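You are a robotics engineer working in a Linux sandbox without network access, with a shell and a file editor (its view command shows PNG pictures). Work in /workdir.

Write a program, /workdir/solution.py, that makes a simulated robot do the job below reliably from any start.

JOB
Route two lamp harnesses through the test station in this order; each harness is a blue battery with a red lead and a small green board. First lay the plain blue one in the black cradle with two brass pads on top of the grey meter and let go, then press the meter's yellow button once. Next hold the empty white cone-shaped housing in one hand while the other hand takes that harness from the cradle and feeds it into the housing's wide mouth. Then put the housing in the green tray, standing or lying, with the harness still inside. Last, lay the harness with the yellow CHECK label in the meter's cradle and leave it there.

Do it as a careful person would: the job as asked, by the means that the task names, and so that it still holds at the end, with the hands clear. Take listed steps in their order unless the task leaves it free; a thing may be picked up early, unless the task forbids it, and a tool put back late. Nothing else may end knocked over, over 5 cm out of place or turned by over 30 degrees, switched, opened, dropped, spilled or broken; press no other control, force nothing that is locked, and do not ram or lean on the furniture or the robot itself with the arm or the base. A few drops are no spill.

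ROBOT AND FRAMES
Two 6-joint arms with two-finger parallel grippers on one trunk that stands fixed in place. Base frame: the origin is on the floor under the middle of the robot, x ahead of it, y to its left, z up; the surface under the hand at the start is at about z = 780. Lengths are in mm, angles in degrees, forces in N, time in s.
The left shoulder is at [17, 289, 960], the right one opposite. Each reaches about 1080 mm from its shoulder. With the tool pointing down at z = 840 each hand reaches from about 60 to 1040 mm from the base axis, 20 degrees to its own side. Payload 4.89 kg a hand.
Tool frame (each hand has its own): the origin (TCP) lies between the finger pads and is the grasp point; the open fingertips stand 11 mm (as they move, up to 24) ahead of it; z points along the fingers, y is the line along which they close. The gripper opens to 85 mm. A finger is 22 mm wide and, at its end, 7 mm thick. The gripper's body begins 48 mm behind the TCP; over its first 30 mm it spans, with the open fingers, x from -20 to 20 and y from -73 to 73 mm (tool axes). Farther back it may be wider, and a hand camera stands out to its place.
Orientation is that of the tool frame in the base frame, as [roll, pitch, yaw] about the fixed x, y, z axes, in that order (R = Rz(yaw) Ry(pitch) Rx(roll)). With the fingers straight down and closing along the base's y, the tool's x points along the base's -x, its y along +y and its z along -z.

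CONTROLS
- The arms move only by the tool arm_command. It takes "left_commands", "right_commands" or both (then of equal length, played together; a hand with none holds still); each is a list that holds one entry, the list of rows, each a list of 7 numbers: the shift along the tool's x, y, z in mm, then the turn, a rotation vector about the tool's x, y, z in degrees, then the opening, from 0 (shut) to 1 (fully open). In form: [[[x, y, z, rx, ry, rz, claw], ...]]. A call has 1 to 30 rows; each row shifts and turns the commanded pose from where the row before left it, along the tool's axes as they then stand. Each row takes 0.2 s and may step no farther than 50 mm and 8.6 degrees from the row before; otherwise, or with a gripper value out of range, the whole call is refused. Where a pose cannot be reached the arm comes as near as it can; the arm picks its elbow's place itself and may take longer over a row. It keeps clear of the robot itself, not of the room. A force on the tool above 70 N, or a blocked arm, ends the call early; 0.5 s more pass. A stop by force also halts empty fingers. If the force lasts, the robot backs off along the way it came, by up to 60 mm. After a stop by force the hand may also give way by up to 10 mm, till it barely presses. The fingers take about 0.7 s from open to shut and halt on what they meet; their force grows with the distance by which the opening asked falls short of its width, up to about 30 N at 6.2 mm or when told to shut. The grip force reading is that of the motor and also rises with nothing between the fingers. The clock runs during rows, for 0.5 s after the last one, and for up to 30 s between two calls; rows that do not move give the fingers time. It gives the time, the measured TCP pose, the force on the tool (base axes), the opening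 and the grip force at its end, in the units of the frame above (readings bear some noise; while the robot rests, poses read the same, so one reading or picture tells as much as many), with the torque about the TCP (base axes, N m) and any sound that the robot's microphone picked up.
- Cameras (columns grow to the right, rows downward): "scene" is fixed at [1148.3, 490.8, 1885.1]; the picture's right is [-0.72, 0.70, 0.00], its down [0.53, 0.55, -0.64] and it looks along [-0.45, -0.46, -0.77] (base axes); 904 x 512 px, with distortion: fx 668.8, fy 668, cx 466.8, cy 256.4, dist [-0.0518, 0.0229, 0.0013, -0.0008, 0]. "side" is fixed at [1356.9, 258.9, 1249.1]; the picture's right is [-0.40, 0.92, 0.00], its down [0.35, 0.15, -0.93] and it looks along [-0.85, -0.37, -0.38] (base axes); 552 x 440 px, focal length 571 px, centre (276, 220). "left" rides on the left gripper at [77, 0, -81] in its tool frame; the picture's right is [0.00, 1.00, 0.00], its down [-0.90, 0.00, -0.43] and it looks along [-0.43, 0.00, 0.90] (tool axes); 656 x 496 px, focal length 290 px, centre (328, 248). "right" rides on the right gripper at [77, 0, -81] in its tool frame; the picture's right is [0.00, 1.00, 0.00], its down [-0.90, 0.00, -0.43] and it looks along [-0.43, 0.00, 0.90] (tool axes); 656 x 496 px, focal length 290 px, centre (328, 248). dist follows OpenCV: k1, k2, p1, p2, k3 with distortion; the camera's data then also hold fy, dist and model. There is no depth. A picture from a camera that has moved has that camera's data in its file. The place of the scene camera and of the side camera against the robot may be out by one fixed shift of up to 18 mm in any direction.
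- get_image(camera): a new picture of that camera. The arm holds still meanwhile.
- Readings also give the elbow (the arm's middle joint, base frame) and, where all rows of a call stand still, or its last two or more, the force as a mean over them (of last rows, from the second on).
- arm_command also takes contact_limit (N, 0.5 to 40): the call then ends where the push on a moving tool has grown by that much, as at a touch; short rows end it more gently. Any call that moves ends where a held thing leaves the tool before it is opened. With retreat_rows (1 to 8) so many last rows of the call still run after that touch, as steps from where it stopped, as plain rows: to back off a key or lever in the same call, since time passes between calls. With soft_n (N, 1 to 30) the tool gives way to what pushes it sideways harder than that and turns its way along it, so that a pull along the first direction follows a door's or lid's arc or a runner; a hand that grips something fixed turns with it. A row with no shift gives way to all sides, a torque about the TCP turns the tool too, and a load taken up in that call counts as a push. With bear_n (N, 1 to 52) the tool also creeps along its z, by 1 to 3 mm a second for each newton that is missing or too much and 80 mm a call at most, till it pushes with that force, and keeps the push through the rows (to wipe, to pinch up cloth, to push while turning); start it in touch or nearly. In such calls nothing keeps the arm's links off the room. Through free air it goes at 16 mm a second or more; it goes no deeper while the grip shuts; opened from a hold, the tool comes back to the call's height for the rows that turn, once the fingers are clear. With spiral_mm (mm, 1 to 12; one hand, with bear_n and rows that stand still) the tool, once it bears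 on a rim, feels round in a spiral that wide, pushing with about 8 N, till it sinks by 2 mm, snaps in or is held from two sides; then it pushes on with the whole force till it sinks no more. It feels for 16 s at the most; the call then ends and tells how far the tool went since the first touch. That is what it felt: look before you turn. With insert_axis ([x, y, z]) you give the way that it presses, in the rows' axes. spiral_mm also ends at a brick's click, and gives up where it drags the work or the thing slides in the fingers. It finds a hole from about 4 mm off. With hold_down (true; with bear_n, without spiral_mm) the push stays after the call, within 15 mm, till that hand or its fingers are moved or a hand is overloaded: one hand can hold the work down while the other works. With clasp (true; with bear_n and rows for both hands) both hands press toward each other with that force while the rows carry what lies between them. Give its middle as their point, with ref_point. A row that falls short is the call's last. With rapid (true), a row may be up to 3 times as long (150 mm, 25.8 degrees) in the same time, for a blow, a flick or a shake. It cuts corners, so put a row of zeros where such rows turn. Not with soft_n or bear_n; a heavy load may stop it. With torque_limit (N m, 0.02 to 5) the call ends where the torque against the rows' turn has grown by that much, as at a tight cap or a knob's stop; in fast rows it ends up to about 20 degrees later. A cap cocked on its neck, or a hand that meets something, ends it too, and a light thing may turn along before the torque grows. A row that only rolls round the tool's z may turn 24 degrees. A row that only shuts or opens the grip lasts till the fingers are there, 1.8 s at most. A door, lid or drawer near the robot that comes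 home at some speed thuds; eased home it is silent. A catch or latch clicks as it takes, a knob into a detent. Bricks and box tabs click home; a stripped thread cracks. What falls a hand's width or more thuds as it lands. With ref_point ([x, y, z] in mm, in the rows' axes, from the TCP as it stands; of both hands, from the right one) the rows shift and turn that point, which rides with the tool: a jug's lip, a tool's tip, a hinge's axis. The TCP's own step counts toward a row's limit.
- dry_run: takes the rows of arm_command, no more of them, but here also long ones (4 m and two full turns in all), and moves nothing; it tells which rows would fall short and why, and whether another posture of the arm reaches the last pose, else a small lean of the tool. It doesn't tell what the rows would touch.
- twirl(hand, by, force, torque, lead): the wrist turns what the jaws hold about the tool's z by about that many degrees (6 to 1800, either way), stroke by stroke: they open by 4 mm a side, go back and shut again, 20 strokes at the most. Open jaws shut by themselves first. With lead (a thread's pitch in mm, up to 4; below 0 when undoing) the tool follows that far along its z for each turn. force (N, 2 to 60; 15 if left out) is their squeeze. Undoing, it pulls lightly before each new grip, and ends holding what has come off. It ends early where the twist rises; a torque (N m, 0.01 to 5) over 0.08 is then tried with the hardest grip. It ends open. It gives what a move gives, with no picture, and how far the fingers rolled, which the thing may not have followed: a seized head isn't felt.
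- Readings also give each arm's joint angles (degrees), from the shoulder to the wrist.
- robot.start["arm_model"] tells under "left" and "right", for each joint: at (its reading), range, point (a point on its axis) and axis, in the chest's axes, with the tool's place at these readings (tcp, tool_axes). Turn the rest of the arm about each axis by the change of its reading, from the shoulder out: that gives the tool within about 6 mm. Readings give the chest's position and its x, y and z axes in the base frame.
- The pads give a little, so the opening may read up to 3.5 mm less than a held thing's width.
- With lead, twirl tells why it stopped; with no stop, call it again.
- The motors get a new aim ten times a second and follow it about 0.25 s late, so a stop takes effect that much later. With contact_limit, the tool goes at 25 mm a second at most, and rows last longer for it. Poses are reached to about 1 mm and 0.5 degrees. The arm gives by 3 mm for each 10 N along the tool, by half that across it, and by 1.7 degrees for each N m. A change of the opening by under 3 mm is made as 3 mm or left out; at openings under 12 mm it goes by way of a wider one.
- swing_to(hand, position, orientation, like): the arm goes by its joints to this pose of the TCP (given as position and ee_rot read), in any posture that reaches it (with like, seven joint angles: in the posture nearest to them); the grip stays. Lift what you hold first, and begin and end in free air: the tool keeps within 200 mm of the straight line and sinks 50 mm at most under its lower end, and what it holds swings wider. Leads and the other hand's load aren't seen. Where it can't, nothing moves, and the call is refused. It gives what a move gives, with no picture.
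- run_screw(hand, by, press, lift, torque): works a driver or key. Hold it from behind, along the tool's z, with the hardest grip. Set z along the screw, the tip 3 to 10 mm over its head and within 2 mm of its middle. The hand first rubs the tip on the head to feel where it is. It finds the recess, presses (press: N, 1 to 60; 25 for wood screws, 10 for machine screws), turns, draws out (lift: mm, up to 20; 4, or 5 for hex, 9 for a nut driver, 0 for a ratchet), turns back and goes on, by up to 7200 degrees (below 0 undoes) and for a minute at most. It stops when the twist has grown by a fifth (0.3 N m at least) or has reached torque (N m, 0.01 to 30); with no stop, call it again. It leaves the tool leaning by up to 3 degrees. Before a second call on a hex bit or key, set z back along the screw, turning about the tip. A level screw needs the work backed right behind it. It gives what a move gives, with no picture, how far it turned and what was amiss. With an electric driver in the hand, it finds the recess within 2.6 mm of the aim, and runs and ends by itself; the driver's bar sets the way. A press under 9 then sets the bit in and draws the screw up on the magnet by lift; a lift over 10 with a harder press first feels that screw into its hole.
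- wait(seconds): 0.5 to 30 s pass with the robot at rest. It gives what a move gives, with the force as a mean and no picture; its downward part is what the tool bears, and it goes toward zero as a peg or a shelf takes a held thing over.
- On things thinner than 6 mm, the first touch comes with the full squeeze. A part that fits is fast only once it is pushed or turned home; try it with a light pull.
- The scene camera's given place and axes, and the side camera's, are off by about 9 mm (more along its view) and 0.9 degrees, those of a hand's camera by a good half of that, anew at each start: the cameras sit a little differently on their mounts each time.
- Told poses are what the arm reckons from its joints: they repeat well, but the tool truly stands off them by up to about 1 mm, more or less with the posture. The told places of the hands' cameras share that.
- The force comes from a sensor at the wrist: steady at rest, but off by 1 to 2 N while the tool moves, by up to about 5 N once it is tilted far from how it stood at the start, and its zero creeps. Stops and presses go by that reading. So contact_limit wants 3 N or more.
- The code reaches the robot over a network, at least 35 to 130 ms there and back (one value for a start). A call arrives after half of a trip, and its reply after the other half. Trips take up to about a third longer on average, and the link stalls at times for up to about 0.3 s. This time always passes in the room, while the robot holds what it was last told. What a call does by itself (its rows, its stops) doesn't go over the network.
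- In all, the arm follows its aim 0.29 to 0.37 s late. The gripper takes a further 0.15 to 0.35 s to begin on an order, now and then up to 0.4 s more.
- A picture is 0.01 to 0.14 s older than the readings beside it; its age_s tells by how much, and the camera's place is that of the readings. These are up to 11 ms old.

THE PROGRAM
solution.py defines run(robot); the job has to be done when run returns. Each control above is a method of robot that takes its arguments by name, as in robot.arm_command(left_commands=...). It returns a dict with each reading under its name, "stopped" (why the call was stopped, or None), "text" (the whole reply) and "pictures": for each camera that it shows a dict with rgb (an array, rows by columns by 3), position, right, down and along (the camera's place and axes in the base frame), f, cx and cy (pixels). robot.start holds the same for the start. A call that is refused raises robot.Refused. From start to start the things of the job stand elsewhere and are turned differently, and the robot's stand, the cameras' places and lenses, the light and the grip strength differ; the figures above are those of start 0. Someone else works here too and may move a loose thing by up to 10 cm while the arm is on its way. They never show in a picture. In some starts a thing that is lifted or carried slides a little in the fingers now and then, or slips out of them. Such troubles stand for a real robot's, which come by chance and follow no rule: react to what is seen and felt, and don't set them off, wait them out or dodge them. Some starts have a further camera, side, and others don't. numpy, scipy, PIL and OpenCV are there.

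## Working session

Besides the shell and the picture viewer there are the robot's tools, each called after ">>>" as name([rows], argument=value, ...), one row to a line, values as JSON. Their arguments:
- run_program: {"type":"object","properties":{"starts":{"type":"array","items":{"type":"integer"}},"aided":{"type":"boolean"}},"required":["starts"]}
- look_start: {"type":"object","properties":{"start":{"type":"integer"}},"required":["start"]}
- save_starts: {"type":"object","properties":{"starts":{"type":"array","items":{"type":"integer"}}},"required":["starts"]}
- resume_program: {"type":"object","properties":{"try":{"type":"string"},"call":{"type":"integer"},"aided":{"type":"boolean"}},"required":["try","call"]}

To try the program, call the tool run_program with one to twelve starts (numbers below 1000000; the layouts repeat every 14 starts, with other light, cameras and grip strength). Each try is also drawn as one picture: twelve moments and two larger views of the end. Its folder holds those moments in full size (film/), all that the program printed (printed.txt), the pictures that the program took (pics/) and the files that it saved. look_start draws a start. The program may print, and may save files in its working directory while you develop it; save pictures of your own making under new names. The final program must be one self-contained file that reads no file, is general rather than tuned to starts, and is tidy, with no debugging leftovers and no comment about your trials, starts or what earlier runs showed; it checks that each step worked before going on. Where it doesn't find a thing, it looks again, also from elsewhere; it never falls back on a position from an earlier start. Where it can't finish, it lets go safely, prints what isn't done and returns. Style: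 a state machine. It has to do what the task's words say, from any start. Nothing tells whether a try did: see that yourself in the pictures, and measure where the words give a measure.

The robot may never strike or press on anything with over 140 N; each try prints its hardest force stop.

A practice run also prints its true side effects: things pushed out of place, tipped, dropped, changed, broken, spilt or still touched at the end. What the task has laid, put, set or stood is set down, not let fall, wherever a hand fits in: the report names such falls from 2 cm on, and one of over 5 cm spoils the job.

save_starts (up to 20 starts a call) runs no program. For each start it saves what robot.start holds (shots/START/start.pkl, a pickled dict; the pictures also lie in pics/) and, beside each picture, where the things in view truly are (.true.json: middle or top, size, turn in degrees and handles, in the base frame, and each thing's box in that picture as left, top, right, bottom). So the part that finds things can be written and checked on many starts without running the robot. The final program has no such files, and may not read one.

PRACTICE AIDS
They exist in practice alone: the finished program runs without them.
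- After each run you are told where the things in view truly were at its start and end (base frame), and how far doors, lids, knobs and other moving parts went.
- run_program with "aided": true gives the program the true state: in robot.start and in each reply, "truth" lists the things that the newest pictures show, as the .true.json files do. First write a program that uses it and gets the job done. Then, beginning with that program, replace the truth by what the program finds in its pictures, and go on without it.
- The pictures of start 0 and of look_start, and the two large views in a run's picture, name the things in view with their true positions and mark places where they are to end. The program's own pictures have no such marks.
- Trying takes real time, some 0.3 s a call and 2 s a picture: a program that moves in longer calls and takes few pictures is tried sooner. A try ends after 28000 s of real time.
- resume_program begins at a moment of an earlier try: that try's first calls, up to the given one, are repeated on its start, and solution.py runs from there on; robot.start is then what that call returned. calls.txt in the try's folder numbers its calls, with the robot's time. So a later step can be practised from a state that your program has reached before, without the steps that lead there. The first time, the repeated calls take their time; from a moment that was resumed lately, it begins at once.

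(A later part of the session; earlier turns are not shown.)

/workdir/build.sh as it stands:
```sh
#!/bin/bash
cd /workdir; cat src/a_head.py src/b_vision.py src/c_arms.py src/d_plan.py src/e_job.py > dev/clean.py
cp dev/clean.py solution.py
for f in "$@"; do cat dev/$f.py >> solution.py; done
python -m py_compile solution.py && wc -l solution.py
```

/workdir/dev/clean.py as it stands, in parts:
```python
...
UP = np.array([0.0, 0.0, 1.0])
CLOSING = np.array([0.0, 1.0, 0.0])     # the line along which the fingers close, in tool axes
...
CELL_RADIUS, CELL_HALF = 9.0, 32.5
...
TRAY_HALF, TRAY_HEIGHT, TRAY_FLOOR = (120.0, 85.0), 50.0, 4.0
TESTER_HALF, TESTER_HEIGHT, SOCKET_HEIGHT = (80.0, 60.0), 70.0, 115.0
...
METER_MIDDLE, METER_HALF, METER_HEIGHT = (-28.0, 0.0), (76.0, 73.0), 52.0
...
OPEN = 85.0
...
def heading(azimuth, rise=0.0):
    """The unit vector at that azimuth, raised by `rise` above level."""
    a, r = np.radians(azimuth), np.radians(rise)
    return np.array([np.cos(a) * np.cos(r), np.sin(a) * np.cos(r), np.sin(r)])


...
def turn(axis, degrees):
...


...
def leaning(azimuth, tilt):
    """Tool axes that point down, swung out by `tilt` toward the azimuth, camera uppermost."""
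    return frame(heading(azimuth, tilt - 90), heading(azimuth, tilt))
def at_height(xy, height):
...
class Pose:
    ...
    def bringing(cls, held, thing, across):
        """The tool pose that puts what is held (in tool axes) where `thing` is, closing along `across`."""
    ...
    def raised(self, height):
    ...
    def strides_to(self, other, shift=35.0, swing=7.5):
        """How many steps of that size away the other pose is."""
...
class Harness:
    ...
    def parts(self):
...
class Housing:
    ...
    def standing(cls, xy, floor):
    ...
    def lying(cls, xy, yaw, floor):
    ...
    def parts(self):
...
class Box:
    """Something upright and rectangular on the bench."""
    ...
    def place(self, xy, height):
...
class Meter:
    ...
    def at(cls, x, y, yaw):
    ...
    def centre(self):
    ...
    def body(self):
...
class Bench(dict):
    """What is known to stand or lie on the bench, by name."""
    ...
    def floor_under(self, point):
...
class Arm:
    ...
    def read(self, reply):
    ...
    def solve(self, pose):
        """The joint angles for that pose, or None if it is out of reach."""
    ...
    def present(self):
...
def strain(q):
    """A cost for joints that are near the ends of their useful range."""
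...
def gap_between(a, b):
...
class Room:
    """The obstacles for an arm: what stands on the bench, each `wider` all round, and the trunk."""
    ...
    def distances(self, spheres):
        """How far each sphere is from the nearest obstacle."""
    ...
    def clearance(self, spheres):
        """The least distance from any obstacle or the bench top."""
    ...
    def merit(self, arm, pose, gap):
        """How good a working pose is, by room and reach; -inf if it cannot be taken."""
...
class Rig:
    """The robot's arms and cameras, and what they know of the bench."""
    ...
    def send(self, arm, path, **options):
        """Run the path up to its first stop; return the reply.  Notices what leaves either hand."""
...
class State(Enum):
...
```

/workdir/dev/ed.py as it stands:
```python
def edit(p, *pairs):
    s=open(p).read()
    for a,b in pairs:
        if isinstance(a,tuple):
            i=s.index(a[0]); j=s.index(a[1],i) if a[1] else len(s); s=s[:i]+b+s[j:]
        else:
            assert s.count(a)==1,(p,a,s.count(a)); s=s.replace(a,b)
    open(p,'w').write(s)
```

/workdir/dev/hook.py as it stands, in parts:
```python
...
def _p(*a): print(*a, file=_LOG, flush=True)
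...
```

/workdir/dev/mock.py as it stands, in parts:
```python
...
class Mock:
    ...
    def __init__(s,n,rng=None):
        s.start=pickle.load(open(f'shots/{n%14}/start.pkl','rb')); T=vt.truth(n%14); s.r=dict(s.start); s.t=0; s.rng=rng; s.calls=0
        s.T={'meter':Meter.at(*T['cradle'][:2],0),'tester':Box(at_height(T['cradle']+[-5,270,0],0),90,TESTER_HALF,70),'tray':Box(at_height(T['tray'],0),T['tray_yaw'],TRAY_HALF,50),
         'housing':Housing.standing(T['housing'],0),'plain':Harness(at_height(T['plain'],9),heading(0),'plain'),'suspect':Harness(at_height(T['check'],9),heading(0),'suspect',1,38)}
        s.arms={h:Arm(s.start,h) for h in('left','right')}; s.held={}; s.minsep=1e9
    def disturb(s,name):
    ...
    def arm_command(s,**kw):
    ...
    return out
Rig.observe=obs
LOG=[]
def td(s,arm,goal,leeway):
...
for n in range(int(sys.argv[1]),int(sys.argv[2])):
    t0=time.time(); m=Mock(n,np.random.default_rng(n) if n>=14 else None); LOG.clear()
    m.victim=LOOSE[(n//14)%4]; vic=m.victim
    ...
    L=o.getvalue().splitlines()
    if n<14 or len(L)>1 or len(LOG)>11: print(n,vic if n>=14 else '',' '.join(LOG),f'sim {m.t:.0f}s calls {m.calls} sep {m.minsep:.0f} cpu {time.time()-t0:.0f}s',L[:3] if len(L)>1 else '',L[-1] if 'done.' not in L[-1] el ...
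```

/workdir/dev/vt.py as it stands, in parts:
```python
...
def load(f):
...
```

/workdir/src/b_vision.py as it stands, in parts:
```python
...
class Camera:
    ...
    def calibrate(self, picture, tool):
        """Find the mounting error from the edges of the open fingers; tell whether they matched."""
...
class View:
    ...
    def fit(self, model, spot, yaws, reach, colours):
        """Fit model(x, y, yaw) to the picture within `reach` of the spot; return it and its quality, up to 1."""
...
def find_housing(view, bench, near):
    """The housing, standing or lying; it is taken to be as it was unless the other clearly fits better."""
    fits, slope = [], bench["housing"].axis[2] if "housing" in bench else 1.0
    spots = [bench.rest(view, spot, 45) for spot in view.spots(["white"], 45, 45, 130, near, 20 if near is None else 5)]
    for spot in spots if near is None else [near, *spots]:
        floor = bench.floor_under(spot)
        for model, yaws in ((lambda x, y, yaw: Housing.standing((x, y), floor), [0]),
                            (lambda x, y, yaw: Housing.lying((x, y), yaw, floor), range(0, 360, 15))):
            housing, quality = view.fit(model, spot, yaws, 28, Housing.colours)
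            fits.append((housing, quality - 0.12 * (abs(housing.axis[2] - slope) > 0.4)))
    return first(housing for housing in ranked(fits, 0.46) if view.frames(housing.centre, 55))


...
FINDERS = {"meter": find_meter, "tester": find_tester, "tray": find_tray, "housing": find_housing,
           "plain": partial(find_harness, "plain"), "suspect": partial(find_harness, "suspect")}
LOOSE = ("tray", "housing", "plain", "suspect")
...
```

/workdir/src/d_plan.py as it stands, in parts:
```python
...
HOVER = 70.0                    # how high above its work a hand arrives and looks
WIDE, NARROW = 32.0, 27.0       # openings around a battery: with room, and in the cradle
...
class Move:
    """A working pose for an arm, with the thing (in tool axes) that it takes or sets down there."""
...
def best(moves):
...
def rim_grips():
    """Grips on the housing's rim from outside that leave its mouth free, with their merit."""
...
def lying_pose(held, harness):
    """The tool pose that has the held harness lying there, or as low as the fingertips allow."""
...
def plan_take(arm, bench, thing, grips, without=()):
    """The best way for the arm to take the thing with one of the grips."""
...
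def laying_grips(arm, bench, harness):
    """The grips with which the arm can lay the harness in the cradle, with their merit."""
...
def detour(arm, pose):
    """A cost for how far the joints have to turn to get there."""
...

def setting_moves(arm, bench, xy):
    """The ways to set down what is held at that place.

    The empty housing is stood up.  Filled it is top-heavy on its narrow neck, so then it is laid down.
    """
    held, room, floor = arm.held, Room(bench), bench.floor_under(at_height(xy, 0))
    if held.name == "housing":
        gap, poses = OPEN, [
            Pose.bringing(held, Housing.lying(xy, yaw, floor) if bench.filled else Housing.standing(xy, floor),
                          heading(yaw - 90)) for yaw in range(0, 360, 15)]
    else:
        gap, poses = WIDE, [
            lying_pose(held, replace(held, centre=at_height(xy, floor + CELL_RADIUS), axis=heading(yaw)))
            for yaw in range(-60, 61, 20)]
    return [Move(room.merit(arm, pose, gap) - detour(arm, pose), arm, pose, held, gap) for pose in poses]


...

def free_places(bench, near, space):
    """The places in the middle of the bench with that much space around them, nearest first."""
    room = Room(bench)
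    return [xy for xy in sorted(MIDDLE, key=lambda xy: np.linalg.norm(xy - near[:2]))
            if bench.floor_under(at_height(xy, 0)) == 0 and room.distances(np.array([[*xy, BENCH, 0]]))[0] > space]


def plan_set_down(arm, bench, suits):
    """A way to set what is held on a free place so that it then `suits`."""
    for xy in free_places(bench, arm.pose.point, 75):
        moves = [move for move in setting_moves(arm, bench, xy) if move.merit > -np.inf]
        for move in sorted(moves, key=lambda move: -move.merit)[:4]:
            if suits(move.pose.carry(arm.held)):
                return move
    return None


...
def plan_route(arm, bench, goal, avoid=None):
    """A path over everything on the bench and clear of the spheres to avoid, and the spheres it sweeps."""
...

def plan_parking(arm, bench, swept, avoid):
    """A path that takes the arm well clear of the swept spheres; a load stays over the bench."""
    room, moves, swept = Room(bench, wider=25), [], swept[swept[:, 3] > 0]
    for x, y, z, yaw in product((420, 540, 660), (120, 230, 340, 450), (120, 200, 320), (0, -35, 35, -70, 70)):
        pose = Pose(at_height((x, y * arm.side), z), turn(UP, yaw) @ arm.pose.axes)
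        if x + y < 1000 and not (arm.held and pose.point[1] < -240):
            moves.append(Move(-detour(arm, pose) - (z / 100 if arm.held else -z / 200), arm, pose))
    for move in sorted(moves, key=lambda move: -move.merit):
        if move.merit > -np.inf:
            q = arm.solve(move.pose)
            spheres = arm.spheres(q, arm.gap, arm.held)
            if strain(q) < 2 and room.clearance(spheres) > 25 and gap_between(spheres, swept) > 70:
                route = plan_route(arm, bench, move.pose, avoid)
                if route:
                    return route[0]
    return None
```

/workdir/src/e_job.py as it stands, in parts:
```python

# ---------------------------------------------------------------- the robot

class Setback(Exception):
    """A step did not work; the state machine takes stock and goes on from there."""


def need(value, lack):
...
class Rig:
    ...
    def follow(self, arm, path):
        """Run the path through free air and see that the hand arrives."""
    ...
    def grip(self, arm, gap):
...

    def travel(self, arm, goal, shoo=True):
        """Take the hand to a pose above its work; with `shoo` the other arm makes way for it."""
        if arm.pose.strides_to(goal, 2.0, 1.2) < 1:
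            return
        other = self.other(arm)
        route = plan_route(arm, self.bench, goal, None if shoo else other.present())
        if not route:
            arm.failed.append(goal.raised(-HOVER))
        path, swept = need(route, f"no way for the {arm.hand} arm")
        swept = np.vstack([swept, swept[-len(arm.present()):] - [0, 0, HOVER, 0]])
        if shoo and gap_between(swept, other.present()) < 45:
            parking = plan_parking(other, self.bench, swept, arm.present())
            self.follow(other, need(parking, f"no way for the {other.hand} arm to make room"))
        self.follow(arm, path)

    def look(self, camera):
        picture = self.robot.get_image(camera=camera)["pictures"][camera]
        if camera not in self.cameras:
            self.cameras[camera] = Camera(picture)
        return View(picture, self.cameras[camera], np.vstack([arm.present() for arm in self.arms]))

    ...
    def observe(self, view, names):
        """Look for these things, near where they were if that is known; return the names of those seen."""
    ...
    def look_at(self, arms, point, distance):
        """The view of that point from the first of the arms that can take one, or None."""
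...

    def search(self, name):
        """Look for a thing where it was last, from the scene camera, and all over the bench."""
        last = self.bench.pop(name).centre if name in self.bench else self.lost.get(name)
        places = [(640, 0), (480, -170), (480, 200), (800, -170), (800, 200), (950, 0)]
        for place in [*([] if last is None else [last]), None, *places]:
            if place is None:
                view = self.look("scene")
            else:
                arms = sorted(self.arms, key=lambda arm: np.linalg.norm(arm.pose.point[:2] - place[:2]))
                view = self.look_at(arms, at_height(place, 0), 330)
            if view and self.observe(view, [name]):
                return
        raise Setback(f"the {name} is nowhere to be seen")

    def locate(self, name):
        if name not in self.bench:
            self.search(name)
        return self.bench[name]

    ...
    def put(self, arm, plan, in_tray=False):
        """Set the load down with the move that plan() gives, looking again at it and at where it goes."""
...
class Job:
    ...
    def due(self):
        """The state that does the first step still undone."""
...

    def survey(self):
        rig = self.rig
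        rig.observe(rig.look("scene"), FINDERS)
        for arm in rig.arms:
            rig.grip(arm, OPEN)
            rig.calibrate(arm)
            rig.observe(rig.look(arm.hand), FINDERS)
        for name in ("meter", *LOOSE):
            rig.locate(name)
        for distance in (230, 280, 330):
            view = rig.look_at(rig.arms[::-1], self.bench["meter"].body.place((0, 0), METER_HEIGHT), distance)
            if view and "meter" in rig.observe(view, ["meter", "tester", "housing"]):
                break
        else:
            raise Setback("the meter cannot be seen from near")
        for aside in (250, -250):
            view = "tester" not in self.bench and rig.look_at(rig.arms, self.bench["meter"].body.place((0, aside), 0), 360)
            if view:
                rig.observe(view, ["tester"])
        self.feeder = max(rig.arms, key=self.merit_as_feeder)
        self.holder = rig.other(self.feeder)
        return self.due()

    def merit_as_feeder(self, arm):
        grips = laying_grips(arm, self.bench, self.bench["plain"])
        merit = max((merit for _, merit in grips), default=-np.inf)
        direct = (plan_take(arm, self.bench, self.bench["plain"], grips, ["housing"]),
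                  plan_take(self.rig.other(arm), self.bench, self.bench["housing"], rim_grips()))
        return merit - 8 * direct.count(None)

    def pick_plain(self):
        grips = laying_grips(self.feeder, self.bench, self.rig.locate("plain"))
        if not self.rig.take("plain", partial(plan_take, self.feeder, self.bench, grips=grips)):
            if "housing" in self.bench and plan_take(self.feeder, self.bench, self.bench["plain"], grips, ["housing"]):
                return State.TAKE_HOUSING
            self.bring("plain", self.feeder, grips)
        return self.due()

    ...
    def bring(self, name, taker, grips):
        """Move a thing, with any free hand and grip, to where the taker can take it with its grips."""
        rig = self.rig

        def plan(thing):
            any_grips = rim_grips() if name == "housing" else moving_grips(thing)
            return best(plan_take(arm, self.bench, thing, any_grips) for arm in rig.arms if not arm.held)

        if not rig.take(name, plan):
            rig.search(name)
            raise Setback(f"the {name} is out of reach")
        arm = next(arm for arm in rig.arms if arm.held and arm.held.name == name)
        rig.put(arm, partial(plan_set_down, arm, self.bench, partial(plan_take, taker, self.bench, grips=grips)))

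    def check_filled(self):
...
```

View /workdir/v/a.png

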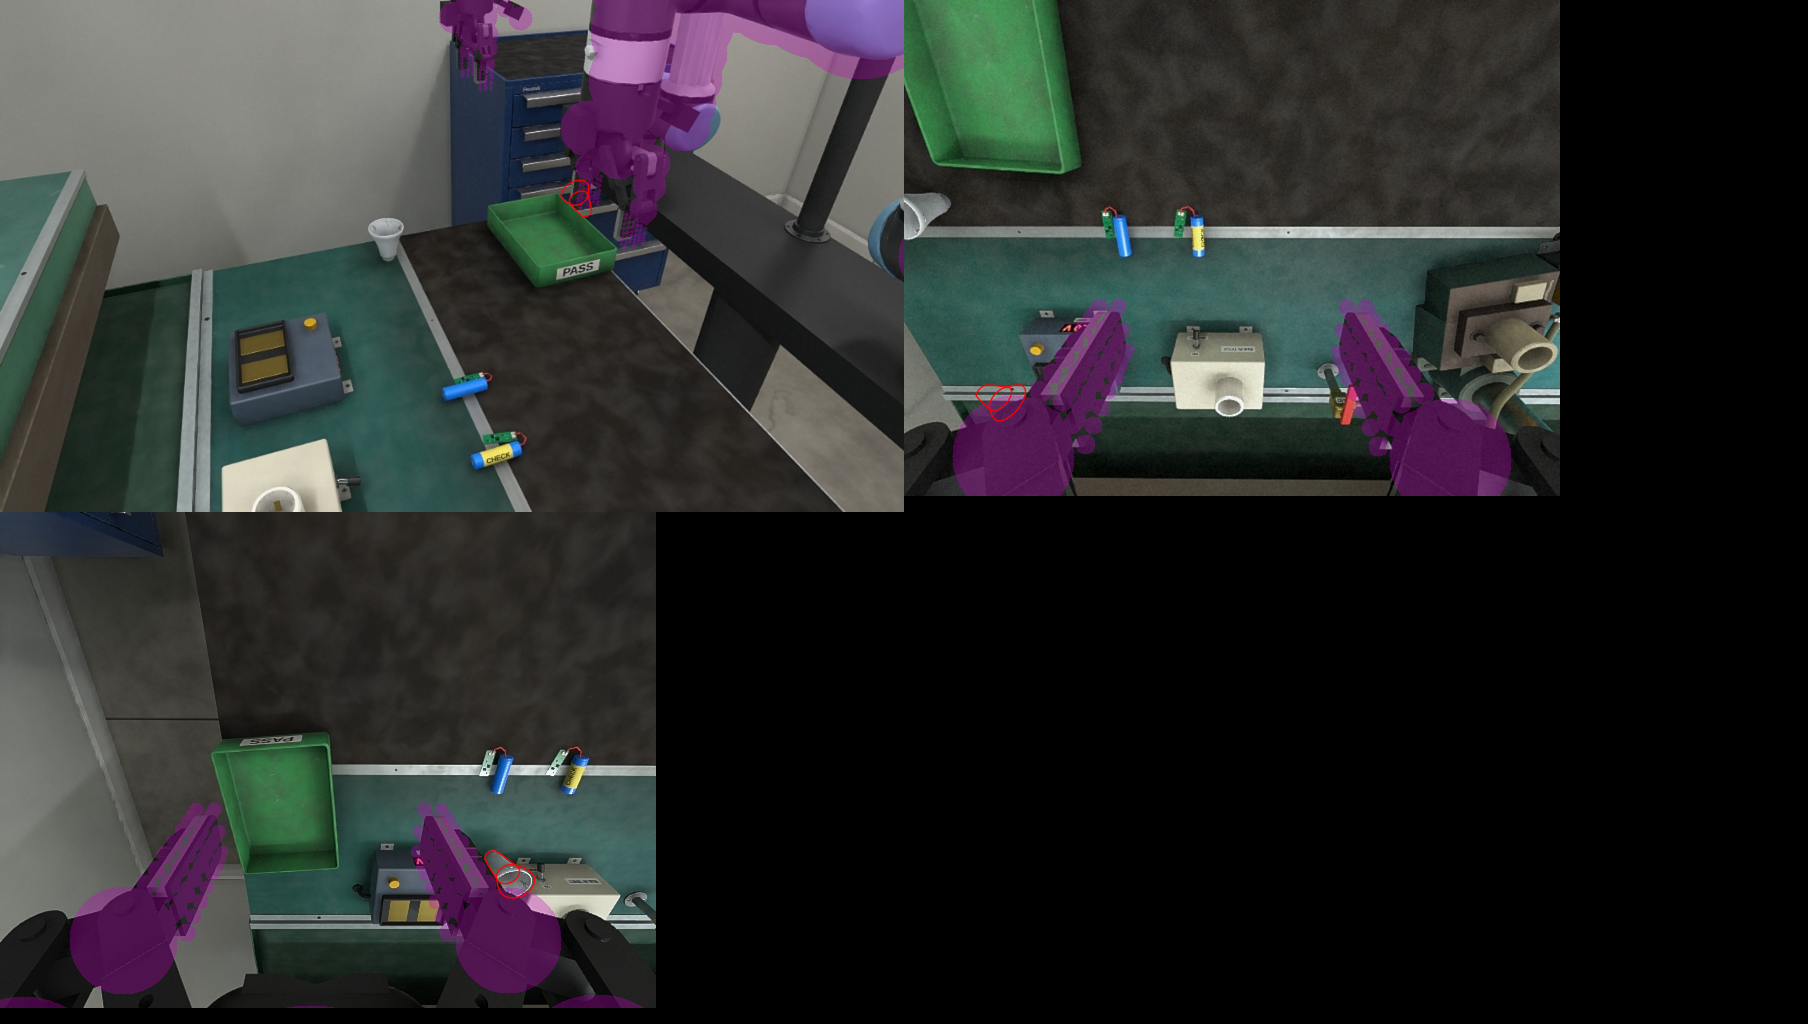

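```bash
cd /workdir; python - <<'E'
import sys; sys.path.insert(0,'dev')
from ed import edit
edit('src/b_vision.py',
('''        floor = bench.floor_under(spot)
''','''        floor = bench.floor_under(spot)
        colours = Housing.colours if floor == TRAY_FLOOR else ["white"]
'''),
("view.fit(model, spot, yaws, 28, Housing.colours)","view.fit(model, spot, yaws, 28, colours)"))
edit('src/d_plan.py',
(("def plan_parking",None),'''def plan_parking(arm, bench, swept, avoid):
    """A path that takes the arm well clear of the swept spheres; a load stays over the bench."""
    room, moves, swept = Room(bench, wider=25), [], swept[swept[:, 3] > 0]
    turns = [turn(UP, yaw) @ arm.pose.axes for yaw in (0, -35, 35, -70, 70)] + [leaning(0, 0)] * (not arm.held)
    for x, y, z, axes in product((420, 540, 660, 780), (120, 230, 340, 450, 560), (120, 200, 320, 440), turns):
        pose = Pose(at_height((x, y * arm.side), z), axes)
        if y * arm.side < 1000 - x and not (arm.held and y * arm.side < -240):
            moves.append(Move(-detour(arm, pose) - (z / 100 if arm.held else abs(z - 320) / 200), arm, pose))
    moves = sorted((move for move in moves if move.merit > -np.inf), key=lambda move: -move.merit)
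    for margin, move in product((70, 30), moves):
        q = arm.solve(move.pose)
        spheres = arm.spheres(q, arm.gap, arm.held)
        if strain(q) < 2 and room.clearance(spheres) > 25 and gap_between(spheres, swept) > margin:
            route = plan_route(arm, bench, move.pose, avoid)
            if route:
                return route[0]
    return None
'''))
edit('src/e_job.py',
(("    def travel(self","    def look(self"),'''    def travel(self, arm, goal, shoo=True):
        """Take the hand to a pose above its work; with `shoo` the other arm makes way for it."""
        if arm.pose.strides_to(goal, 2.0, 1.2) < 1:
            return
        other = self.other(arm)
        path, swept = plan_route(arm, self.bench, goal, None if shoo else other.present()) or (None, None)
        if path and shoo:
            swept = np.vstack([swept, swept[-len(arm.present()):] - [0, 0, HOVER, 0]])
            if gap_between(swept, other.present()) < 45:
                parking = plan_parking(other, self.bench, swept, arm.present())
                self.follow(other, parking)
                path = parking and path
        if not path:
            arm.failed.append(goal.raised(-HOVER))
            raise Setback(f"no free way for the {arm.hand} arm")
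        self.follow(arm, path)

'''),
(("    def search(self","    def locate(self"),'''    def finds_at(self, name, place):
        """Look at that place with the nearest free hand; tell whether the thing was seen."""
        arms = sorted(self.arms, key=lambda arm: np.linalg.norm(arm.pose.point[:2] - place[:2]))
        view = self.look_at(arms, at_height(place, 0), 380 if name == "tray" else 330)
        return bool(view and self.observe(view, [name]))

    def search(self, name):
        """Look for a thing where it was last, where the scene camera sees it, and all over the bench.

        The scene camera errs by some centimetres, so it has the last word only where no hand sees the thing.
        """
        last = self.bench.pop(name).centre if name in self.bench else self.lost.get(name)
        if last is not None and self.finds_at(name, last):
            return
        hint = FINDERS[name](self.look("scene"), self.bench, None)
        if not any(self.finds_at(name, place) for place in ([hint.centre] if hint else []) + LOOKOUTS):
            self.bench[name] = need(hint, f"the {name} is nowhere to be seen")

'''),
(("    def survey(self","    def merit_as_feeder"),'''    def survey(self):
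        rig, seen = self.rig, []
        rig.observe(rig.look("scene"), FINDERS)
        for arm in rig.arms:
            rig.grip(arm, OPEN)
            rig.calibrate(arm)
            seen += rig.observe(rig.look(arm.hand), FINDERS)
        for distance in (230, 280, 330):
            view = rig.look_at(rig.arms[::-1], rig.locate("meter").body.place((0, 0), METER_HEIGHT), distance)
            if view and rig.observe(view, ["meter"]):
                seen += rig.observe(view, ["tester", "housing"])
                break
        else:
            rig.search("meter")
            raise Setback("the meter was not seen from near")
        for aside in (250, -250):
            if "tester" not in self.bench:
                rig.finds_at("tester", self.bench["meter"].body.place((0, aside), 0))
        for name in LOOSE:
            if name not in seen:
                rig.search(name)
        self.feeder = max(rig.arms, key=self.merit_as_feeder)
        self.holder = rig.other(self.feeder)
        return self.due()

'''),
('''class Setback(Exception):''','''LOOKOUTS = [(640, 0), (480, -170), (480, 200), (800, -170), (800, 200), (950, 0)]    # views of them cover the bench


class Setback(Exception):'''),
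('''# ---------------------------------------------------------------- the robot
''','''# ---------------------------------------------------------------- the robot
'''))
E
./build.sh hook; (python dev/mock.py 0 14 > v/mock0.txt 2>&1 &); python dev/tf.py 0 40 | grep -i 'housing'; cat v/mock0.txt
```

```text
1599 solution.py
BAD 34 right housing 28 0.5632468149129592
('housing', False) miss 18 of 80 err [2.6, 4.8, 28.2] true [0.53, 0.63, 0.82] false [0.37, 0.46, 0.56]
('housing', True) miss 2 of 40 err [15.6, 26.7, 38.7] true [0.33, 0.54, 0.69] false [0.33, 0.38, 0.45]
0  [12] r0/45 r80/45 Hl-80 [-18] r80/45 l-0/19 [12] r0/45 r75/45 sim 127s calls 57 sep 6 cpu 5s  
1  Hl-80 [12] r0/45 r50/45 [-18] r50/45 l75/19 [12] r0/45 r45/45 sim 128s calls 59 sep 6 cpu 4s  
2  [12] r0/45 r50/45 Hl-60 [-18] r50/45 l-45/19 [12] r0/45 r45/45 sim 133s calls 60 sep 6 cpu 4s  
3  Hl-80 [12] r0/45 r80/45 [-18] r80/45 l-0/19 [12] r0/45 r75/45 sim 133s calls 59 sep 6 cpu 5s  
4  [12] r0/55 r50/55 Hl-70 [-18] r50/45 l90/19 [12] r0/45 r45/45 sim 136s calls 61 sep 6 cpu 4s  
5  [12] l0/45 l-90/45 Hr80 [-18] l-90/45 r-45/19 [12] r0/45 r75/45 sim 125s calls 58 sep 6 cpu 5s  
6  [12] r0/45 r60/45 Hl60 [-18] r60/45 l-0/19 [12] r0/45 r70/45 sim 143s calls 62 sep 6 cpu 4s  
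7  [12] r0/45 r90/45 Hl-80 [-18] r90/45 l75/19 [12] r0/45 r75/45 sim 127s calls 58 sep 6 cpu 5s  
8  [12] r0/45 r50/45 Hr40 r60/55 Hl-60 [-18] r50/45 l120/19 [12] r0/45 r45/45 sim 151s calls 69 sep 6 cpu 4s  
9  [12] r0/45 r60/45 Hl-80 [-18] r60/45 l105/19 [12] r0/45 r70/45 sim 124s calls 58 sep 6 cpu 4s  
10  [12] r0/45 r90/45 Hl-90 [-18] r90/45 l-60/19 [12] r0/45 r75/45 sim 129s calls 59 sep 6 cpu 6s  
11  [12] r0/45 r75/45 Hl-60 [-18] r75/45 l30/19 [12] r0/45 r75/45 sim 126s calls 56 sep 6 cpu 4s  
12  [12] r0/45 r50/45 Hl-70 [-18] r50/45 l-15/19 [12] r0/45 r45/45 sim 129s calls 59 sep 6 cpu 3s  
13  [12] r0/45 r50/45 Hl-80 [-18] r50/45 l-0/19 [12] r0/45 r45/45 sim 129s calls 58 sep 6 cpu 3s  
```

```bash
cd /workdir; python - <<'E'
s=open('dev/mock.py').read()
s=s.replace("""        s.arms={h:Arm""","""        if n>=1000:
            r=np.random.default_rng(n+7); c=np.array([r.choice([905,955,1005]),r.choice([-70,-20,30]),0.])
            s.T={'meter':Meter.at(*c[:2],0),'tester':Box(at_height(c+[-5,270,0],0),90,TESTER_HALF,70),'plain':Harness(at_height(c+[-267,120,0],9),heading(0),'plain'),'suspect':Harness(at_height(c+[-267,240,0],9),heading(0),'suspect',1,38)}
            for name in ('tray','housing'):
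                while True:
                    t=Box(at_height((r.uniform(370,800),r.uniform(-330,60)),0),r.uniform(0,180),TRAY_HALF,50) if name=='tray' else Housing.standing((r.uniform(480,980),r.uniform(-260,260)),0)
                    P=np.vstack(t.parts()) if name=='housing' else np.array([t.place((a,b),5) for a in np.linspace(-120,120,13) for b in np.linspace(-85,85,9)])
                    b=Bench(s.T); bb=Bench({k:(replace(v,centre=v.centre-[12,12,0]) if isinstance(v,Harness) else v) for k,v in s.T.items()})
                    if min(Room(x).distances(np.c_[P,np.zeros(len(P))]).min() for x in (b,bb))>(14 if name=='housing' else 25) and b.floor_under(t.centre)==0: s.T[name]=t; break
            s.desc=f"c{c[:2]} h{s.T['housing'].centre[:2].round()} t{s.T['tray'].centre[:2].round()}/{s.T['tray'].yaw:.0f}"
        else: s.desc=''
        s.arms={h:Arm""")
s=s.replace("m=Mock(n,np.random.default_rng(n) if n>=14 else None)","m=Mock(n,np.random.default_rng(n) if 14<=n<1000 or n>=2000 else None)")
s=s.replace("print(n,vic if n>=14 else '',","print(n,m.desc,vic if m.rng else '',")
s=s.replace("if n<14 or len(L)>1 or len(LOG)>11","if n<14 or len(L)>1 or len(LOG)>15")
s=s.replace("Rig.observe=obs","Rig.observe=obs\nfor k in FINDERS: FINDERS[k]=lambda v,b,n:None")
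s=s.replace("L[:3] if len(L)>1 else ''","(len(L)-1,sorted(set(L[:-1]))) if len(L)>1 else ''")
open('dev/mock.py','w').write(s)
E
(timeout 560 python dev/mock.py 1000 1070 > v/m1.txt 2>&1 &); timeout 560 python dev/mock.py 1070 1140 > v/m2.txt 2>&1; cat v/m1.txt v/m2.txt
```

```text
(no output)
```

```bash
cd /workdir; sleep 5; ps aux | grep mock | head; cat v/m1.txt v/m2.txt; time timeout 100 python -u dev/mock.py 1000 1002
```

```text
agent     5129  0.0  0.0   4320  2648 ?        S    05:52   0:00 grep mock
real	0m9.774s
user	0m9.907s
sys	0m0.060s
```

```bash
cd /workdir; echo "print('ran',n)" >> dev/mock.py; (timeout 570 python -u dev/mock.py 2000 2070 30 > v/m1.txt 2>&1 &); timeout 570 python -u dev/mock.py 2070 2140 180 > v/m2.txt 2>&1; sleep 5; cat v/m1.txt v/m2.txt | cut -c1-420
```

```text
2045 c[905. -20.] h[509.  72.] t[ 759. -325.]/45 plain Hl-80 [12] r6/45 r90/45 [-18] r90/45 l105/19 sim 110s calls 55 sep 6 cpu 5s (13, ['STOW: no way to set the housing down']) Not done: putting the housing in the tray, laying the CHECK harness in the cradle
2091 c[905. -20.] h[630. 143.] t[ 780. -317.]/23 housing Hl-70 [12] r0/45 r90/45 [-18] r90/45 l105/19 sim 112s calls 56 sep 6 cpu 5s (13, ['STOW: no way to set the housing down']) Not done: putting the housing in the tray, laying the CHECK harness in the cradle
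/workdir/dev/mock.py:64: RuntimeWarning: invalid value encountered in arccos
  s.move(arm,goal); z=goal.axes[:,2]; LOG.append(f"{arm.hand[0]}{azimuth_of(z):.0f}/{np.degrees(np.arccos(-z[2])):.0f}"); return True
2103 c[1005.  -20.] h[ 566. -179.] t[ 377. -293.]/141 plain [12] l0/0 l0/0 [12] r-60/45 r-40/45 [12] r-40/45 r60/45 Hl-100 [-18] r60/45 l45/19 [12] r0/45 r45/45 sim 172s calls 83 sep 6 cpu 5s (2, ['LAY_PLAIN: no free way for the right arm']) 
2121 c[1005.   30.] h[693. -14.] t[554.  -7.]/79 suspect [12] r0/45 r45/45 Hl-90 [-18] r45/45 l-15/19 [-18] l128/55 l-70/55 sim 135s calls 62 sep 6 cpu 4s (1, ['LAY_SUSPECT: no free way for the left arm']) 
2125 c[1005.   30.] h[631. -75.] t[ 457. -190.]/174 suspect [-18] r0/45 r50/45 Hl-90 [-18] r50/45 l90/19 [-18] l148/55 l-70/55 sim 134s calls 61 sep 6 cpu 4s (1, ['LAY_SUSPECT: no free way for the left arm']) 
ran 2139
```

```bash
cd /workdir; python - <<'E'
import sys; sys.path.insert(0,'dev')
from ed import edit
edit('src/d_plan.py',
(("def setting_moves","def free_places"),'''def setting_moves(arm, bench, held, xy, filled):
    """The ways to set down what is held at that place.

    The empty housing is stood up.  Filled it is top-heavy on its narrow neck, so then it is laid down.
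    """
    room, floor = Room(bench, [held.name]), bench.floor_under(at_height(xy, 0))
    if held.name == "housing":
        gap, poses = OPEN, [
            Pose.bringing(held, Housing.lying(xy, yaw, floor) if filled else Housing.standing(xy, floor),
                          heading(yaw - 90)) for yaw in range(0, 360, 15)]
    else:
        gap, poses = WIDE, [
            lying_pose(held, replace(held, centre=at_height(xy, floor + CELL_RADIUS), axis=heading(yaw)))
            for yaw in range(-60, 61, 20)]
    return [Move(room.merit(arm, pose, gap) - detour(arm, pose), arm, pose, held, gap) for pose in poses]


def plan_stow(arm, bench, held):
    return best(replace(move, merit=move.merit - abs(along) / 10) for along in (0, -40, 40)
                for move in setting_moves(arm, bench, held, bench["tray"].place((along, 0), 0), filled=True))


'''),
("setting_moves(arm, bench, xy) if move.merit","setting_moves(arm, bench, arm.held, xy, bench.filled) if move.merit"))
edit('src/e_job.py',
(("    def merit_as_feeder","    def pick_plain"),'''    def merit_as_feeder(self, arm):
        """How well the arm lays the harness, less a cost for each thing that would have to be brought."""
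        bench, other, grips = self.bench, self.rig.other(arm), laying_grips(arm, self.bench, self.bench["plain"])
        direct = (plan_take(arm, bench, bench["plain"], grips, ["housing"]),
                  plan_take(other, bench, bench["housing"], rim_grips()),
                  plan_stow(other, bench, rim_grips()[0][0]))
        return max((merit for _, merit in grips), default=-np.inf) - 8 * direct.count(None)

'''),
('''        rig = self.rig
        view = rig.put(self.holder, partial(plan_stow, self.holder, self.bench), in_tray=True)
''','''        rig, holder = self.rig, self.holder
        rig.locate("tray")
        if not plan_stow(holder, self.bench, holder.held) and plan_stow(self.feeder, self.bench, holder.held):
            self.pass_on(holder, self.feeder, rim_grips())
            self.holder, self.feeder = self.feeder, holder
            return self.due()
        view = rig.put(holder, lambda: plan_stow(holder, self.bench, holder.held), in_tray=True)
'''),
('''        arm = next(arm for arm in rig.arms if arm.held and arm.held.name == name)
        rig.put(arm, partial(plan_set_down, arm, self.bench, partial(plan_take, taker, self.bench, grips=grips)))
''','''        self.pass_on(next(arm for arm in rig.arms if arm.held and arm.held.name == name), taker, grips)

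    def pass_on(self, arm, taker, grips):
        """Set the arm's load down where the taker can take it with its grips."""
        self.rig.put(arm, partial(plan_set_down, arm, self.bench, partial(plan_take, taker, self.bench, grips=grips)))
'''))
E
./build.sh hook; python -u dev/mock.py 2045 2046; python -u dev/mock.py 2091 2092 180
python - <<'E'
import pickle,numpy as np
T={n:np.round(pickle.load(open(f'/workdir/shots/{n}/start.pkl','rb'))['left_position']).tolist() for n in list(range(14))+[14,28,15]}
print(T)
E
grep -rn "cwd\|workdir" runs/015_start300/printed.txt | head -3
```

```text
1608 solution.py
ran 2045
ran 2091
{0: [548.0, 117.0, 1074.0], 1: [595.0, 296.0, 1103.0], 2: [531.0, 181.0, 1139.0], 3: [575.0, 215.0, 1084.0], 4: [603.0, 220.0, 1105.0], 5: [515.0, 220.0, 1080.0], 6: [507.0, 239.0, 1163.0], 7: [529.0, 185.0, 1113.0], 8: [631.0, 262.0, 1086.0], 9: [489.0, 274.0, 1128.0], 10: [536.0, 165.0, 1171.0], 11: [646.0, 294.0, 1067.0], 12: [518.0, 213.0, 1158.0], 13: [642.0, 378.0, 1068.0], 14: [584.0, 228.0, 1135.0], 28: [535.0, 167.0, 1082.0], 15: [553.0, 241.0, 1137.0]}
```

```bash
cd /workdir; cat > dev/trouble.py <<'E'

# ---- development only: stand-in troubles, chosen by layout
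_H = [(633,-223),(685,31),(811,-79),(573,48),(761,-229),(717,65),(868,182),(661,-186),(969,-158),(718,-59),(770,-189),(807,118),(773,-18),(536,42)]
_TABLE = TABLE_HERE
_T = {'state': None, 'todo': None, 'rng': np.random.default_rng(SEED_HERE)}
for _s in State:
    if _s is not State.DONE:
        def _mk2(n, f):
            def g(s):
                _T['state'] = n
                if n != 'SURVEY' and _T['todo'] is None:
                    k = int(np.argmin(np.linalg.norm(np.array(_H) - s.bench['housing'].centre[:2], axis=1)))
                    _T['todo'] = list(_TABLE[k]); _T['rng'] = np.random.default_rng(SEED_HERE + k); print('trouble', k, _T['todo'])
                for t in list(_T['todo'] or []):
                    if t[0] == 'shift' and t[1] == n and t[2] in s.bench:
                        _T['todo'].remove(t); th = s.bench[t[2]]; r = _T['rng']
                        for _ in range(100):
                            new = replace(th, centre=th.centre + heading(r.uniform(0, 360)) * r.uniform(60, 100))
                            P = np.vstack(new.parts())
                            if Room(s.bench, [t[2]]).distances(np.c_[P, np.zeros(len(P))]).min() > 20 and new.centre[0] < 950: break
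                        s.bench[t[2]] = new; _p('** shift', t[2], th.centre, '->', new.centre)
                    if t[0] == 'slide' and t[1] == n:
                        for a in s.rig.arms:
                            if a.held and a.held.name == t[2]:
                                _T['todo'].remove(t); R = turn(CLOSING, t[5]); pads = np.array([0, 0, 8.])
                                old = a.held; a.held = replace(old, centre=pads + R @ (old.centre - pads) + [t[3], 0, t[4]], axis=R @ old.axis)
                                _p('** slide', t, old.centre, '->', a.held.centre)
                return f(s)
            return g
        setattr(Job, _s.name.lower(), _mk2(_s.name, getattr(Job, _s.name.lower())))
_fo = Rig.follow
def _follow(s, arm, path):
    for t in list(_T['todo'] or []):
        if t[0] == 'drop' and t[1] == _T['state'] and arm.held and arm.held.name == t[2] and path and len(path) > 3:
            _T['todo'].remove(t); k = max(int(len(path) * t[3]), 1); s.send(arm, path[:k])
            _p('** drop', t, arm.pose.point)
            s.robot.arm_command(**{arm.hand + '_commands': [[[0, 0, 0, 0, 0, 0, min((arm.gap + 14) / 85, 1)]] * 4]})
            s.send(arm, [arm.pose] * 3); path = path[k:]
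    return _fo(s, arm, path)
Rig.follow = _follow
E
cat > dev/mk_trouble.sh <<'E'
#!/bin/bash
# usage: mk_trouble.sh SEED 'TABLE'
cd /workdir; python - "$1" "$2" <<'P'
import sys
open('dev/trouble_now.py','w').write(open('dev/trouble.py').read().replace('SEED_HERE',sys.argv[1]).replace('TABLE_HERE',sys.argv[2]))
P
./build.sh hook trouble_now
E
chmod +x dev/mk_trouble.sh
SH="[('shift','PICK_PLAIN','plain'),('shift','TAKE_HOUSING','housing'),('shift','STOW','tray'),('shift','PICK_SUSPECT','suspect')]"
dev/mk_trouble.sh 1 "{0:[('drop','LAY_PLAIN','plain',.3)],1:[('drop','LAY_PLAIN','plain',.85)],2:[('drop','FEED','housing',.5)],3:[('drop','FEED','plain',.15)],4:[('drop','FEED','plain',.8)],5:[('drop','STOW','housing',.3)],6:[('drop','LAY_SUSPECT','suspect',.5)],7:[('drop','STOW','housing',.9)],8:$SH,9:$SH,10:[('slide','LAY_PLAIN','plain',4,4,10),('slide','FEED','plain',-4,-4,-10),('slide','FEED','housing',4,-3,0),('slide','LAY_SUSPECT','suspect',-4,-3,-8)],11:[('drop','TAKE_HOUSING','housing',.7)],12:[('drop','LAY_SUSPECT','suspect',.9)],13:$SH}"; python -c "print([(n,n%14) for n in range(420,434)])"
```

```text
1648 solution.py
[(420, 0), (421, 1), (422, 2), (423, 3), (424, 4), (425, 5), (426, 6), (427, 7), (428, 8), (429, 9), (430, 10), (431, 11), (432, 12), (433, 13)]
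```

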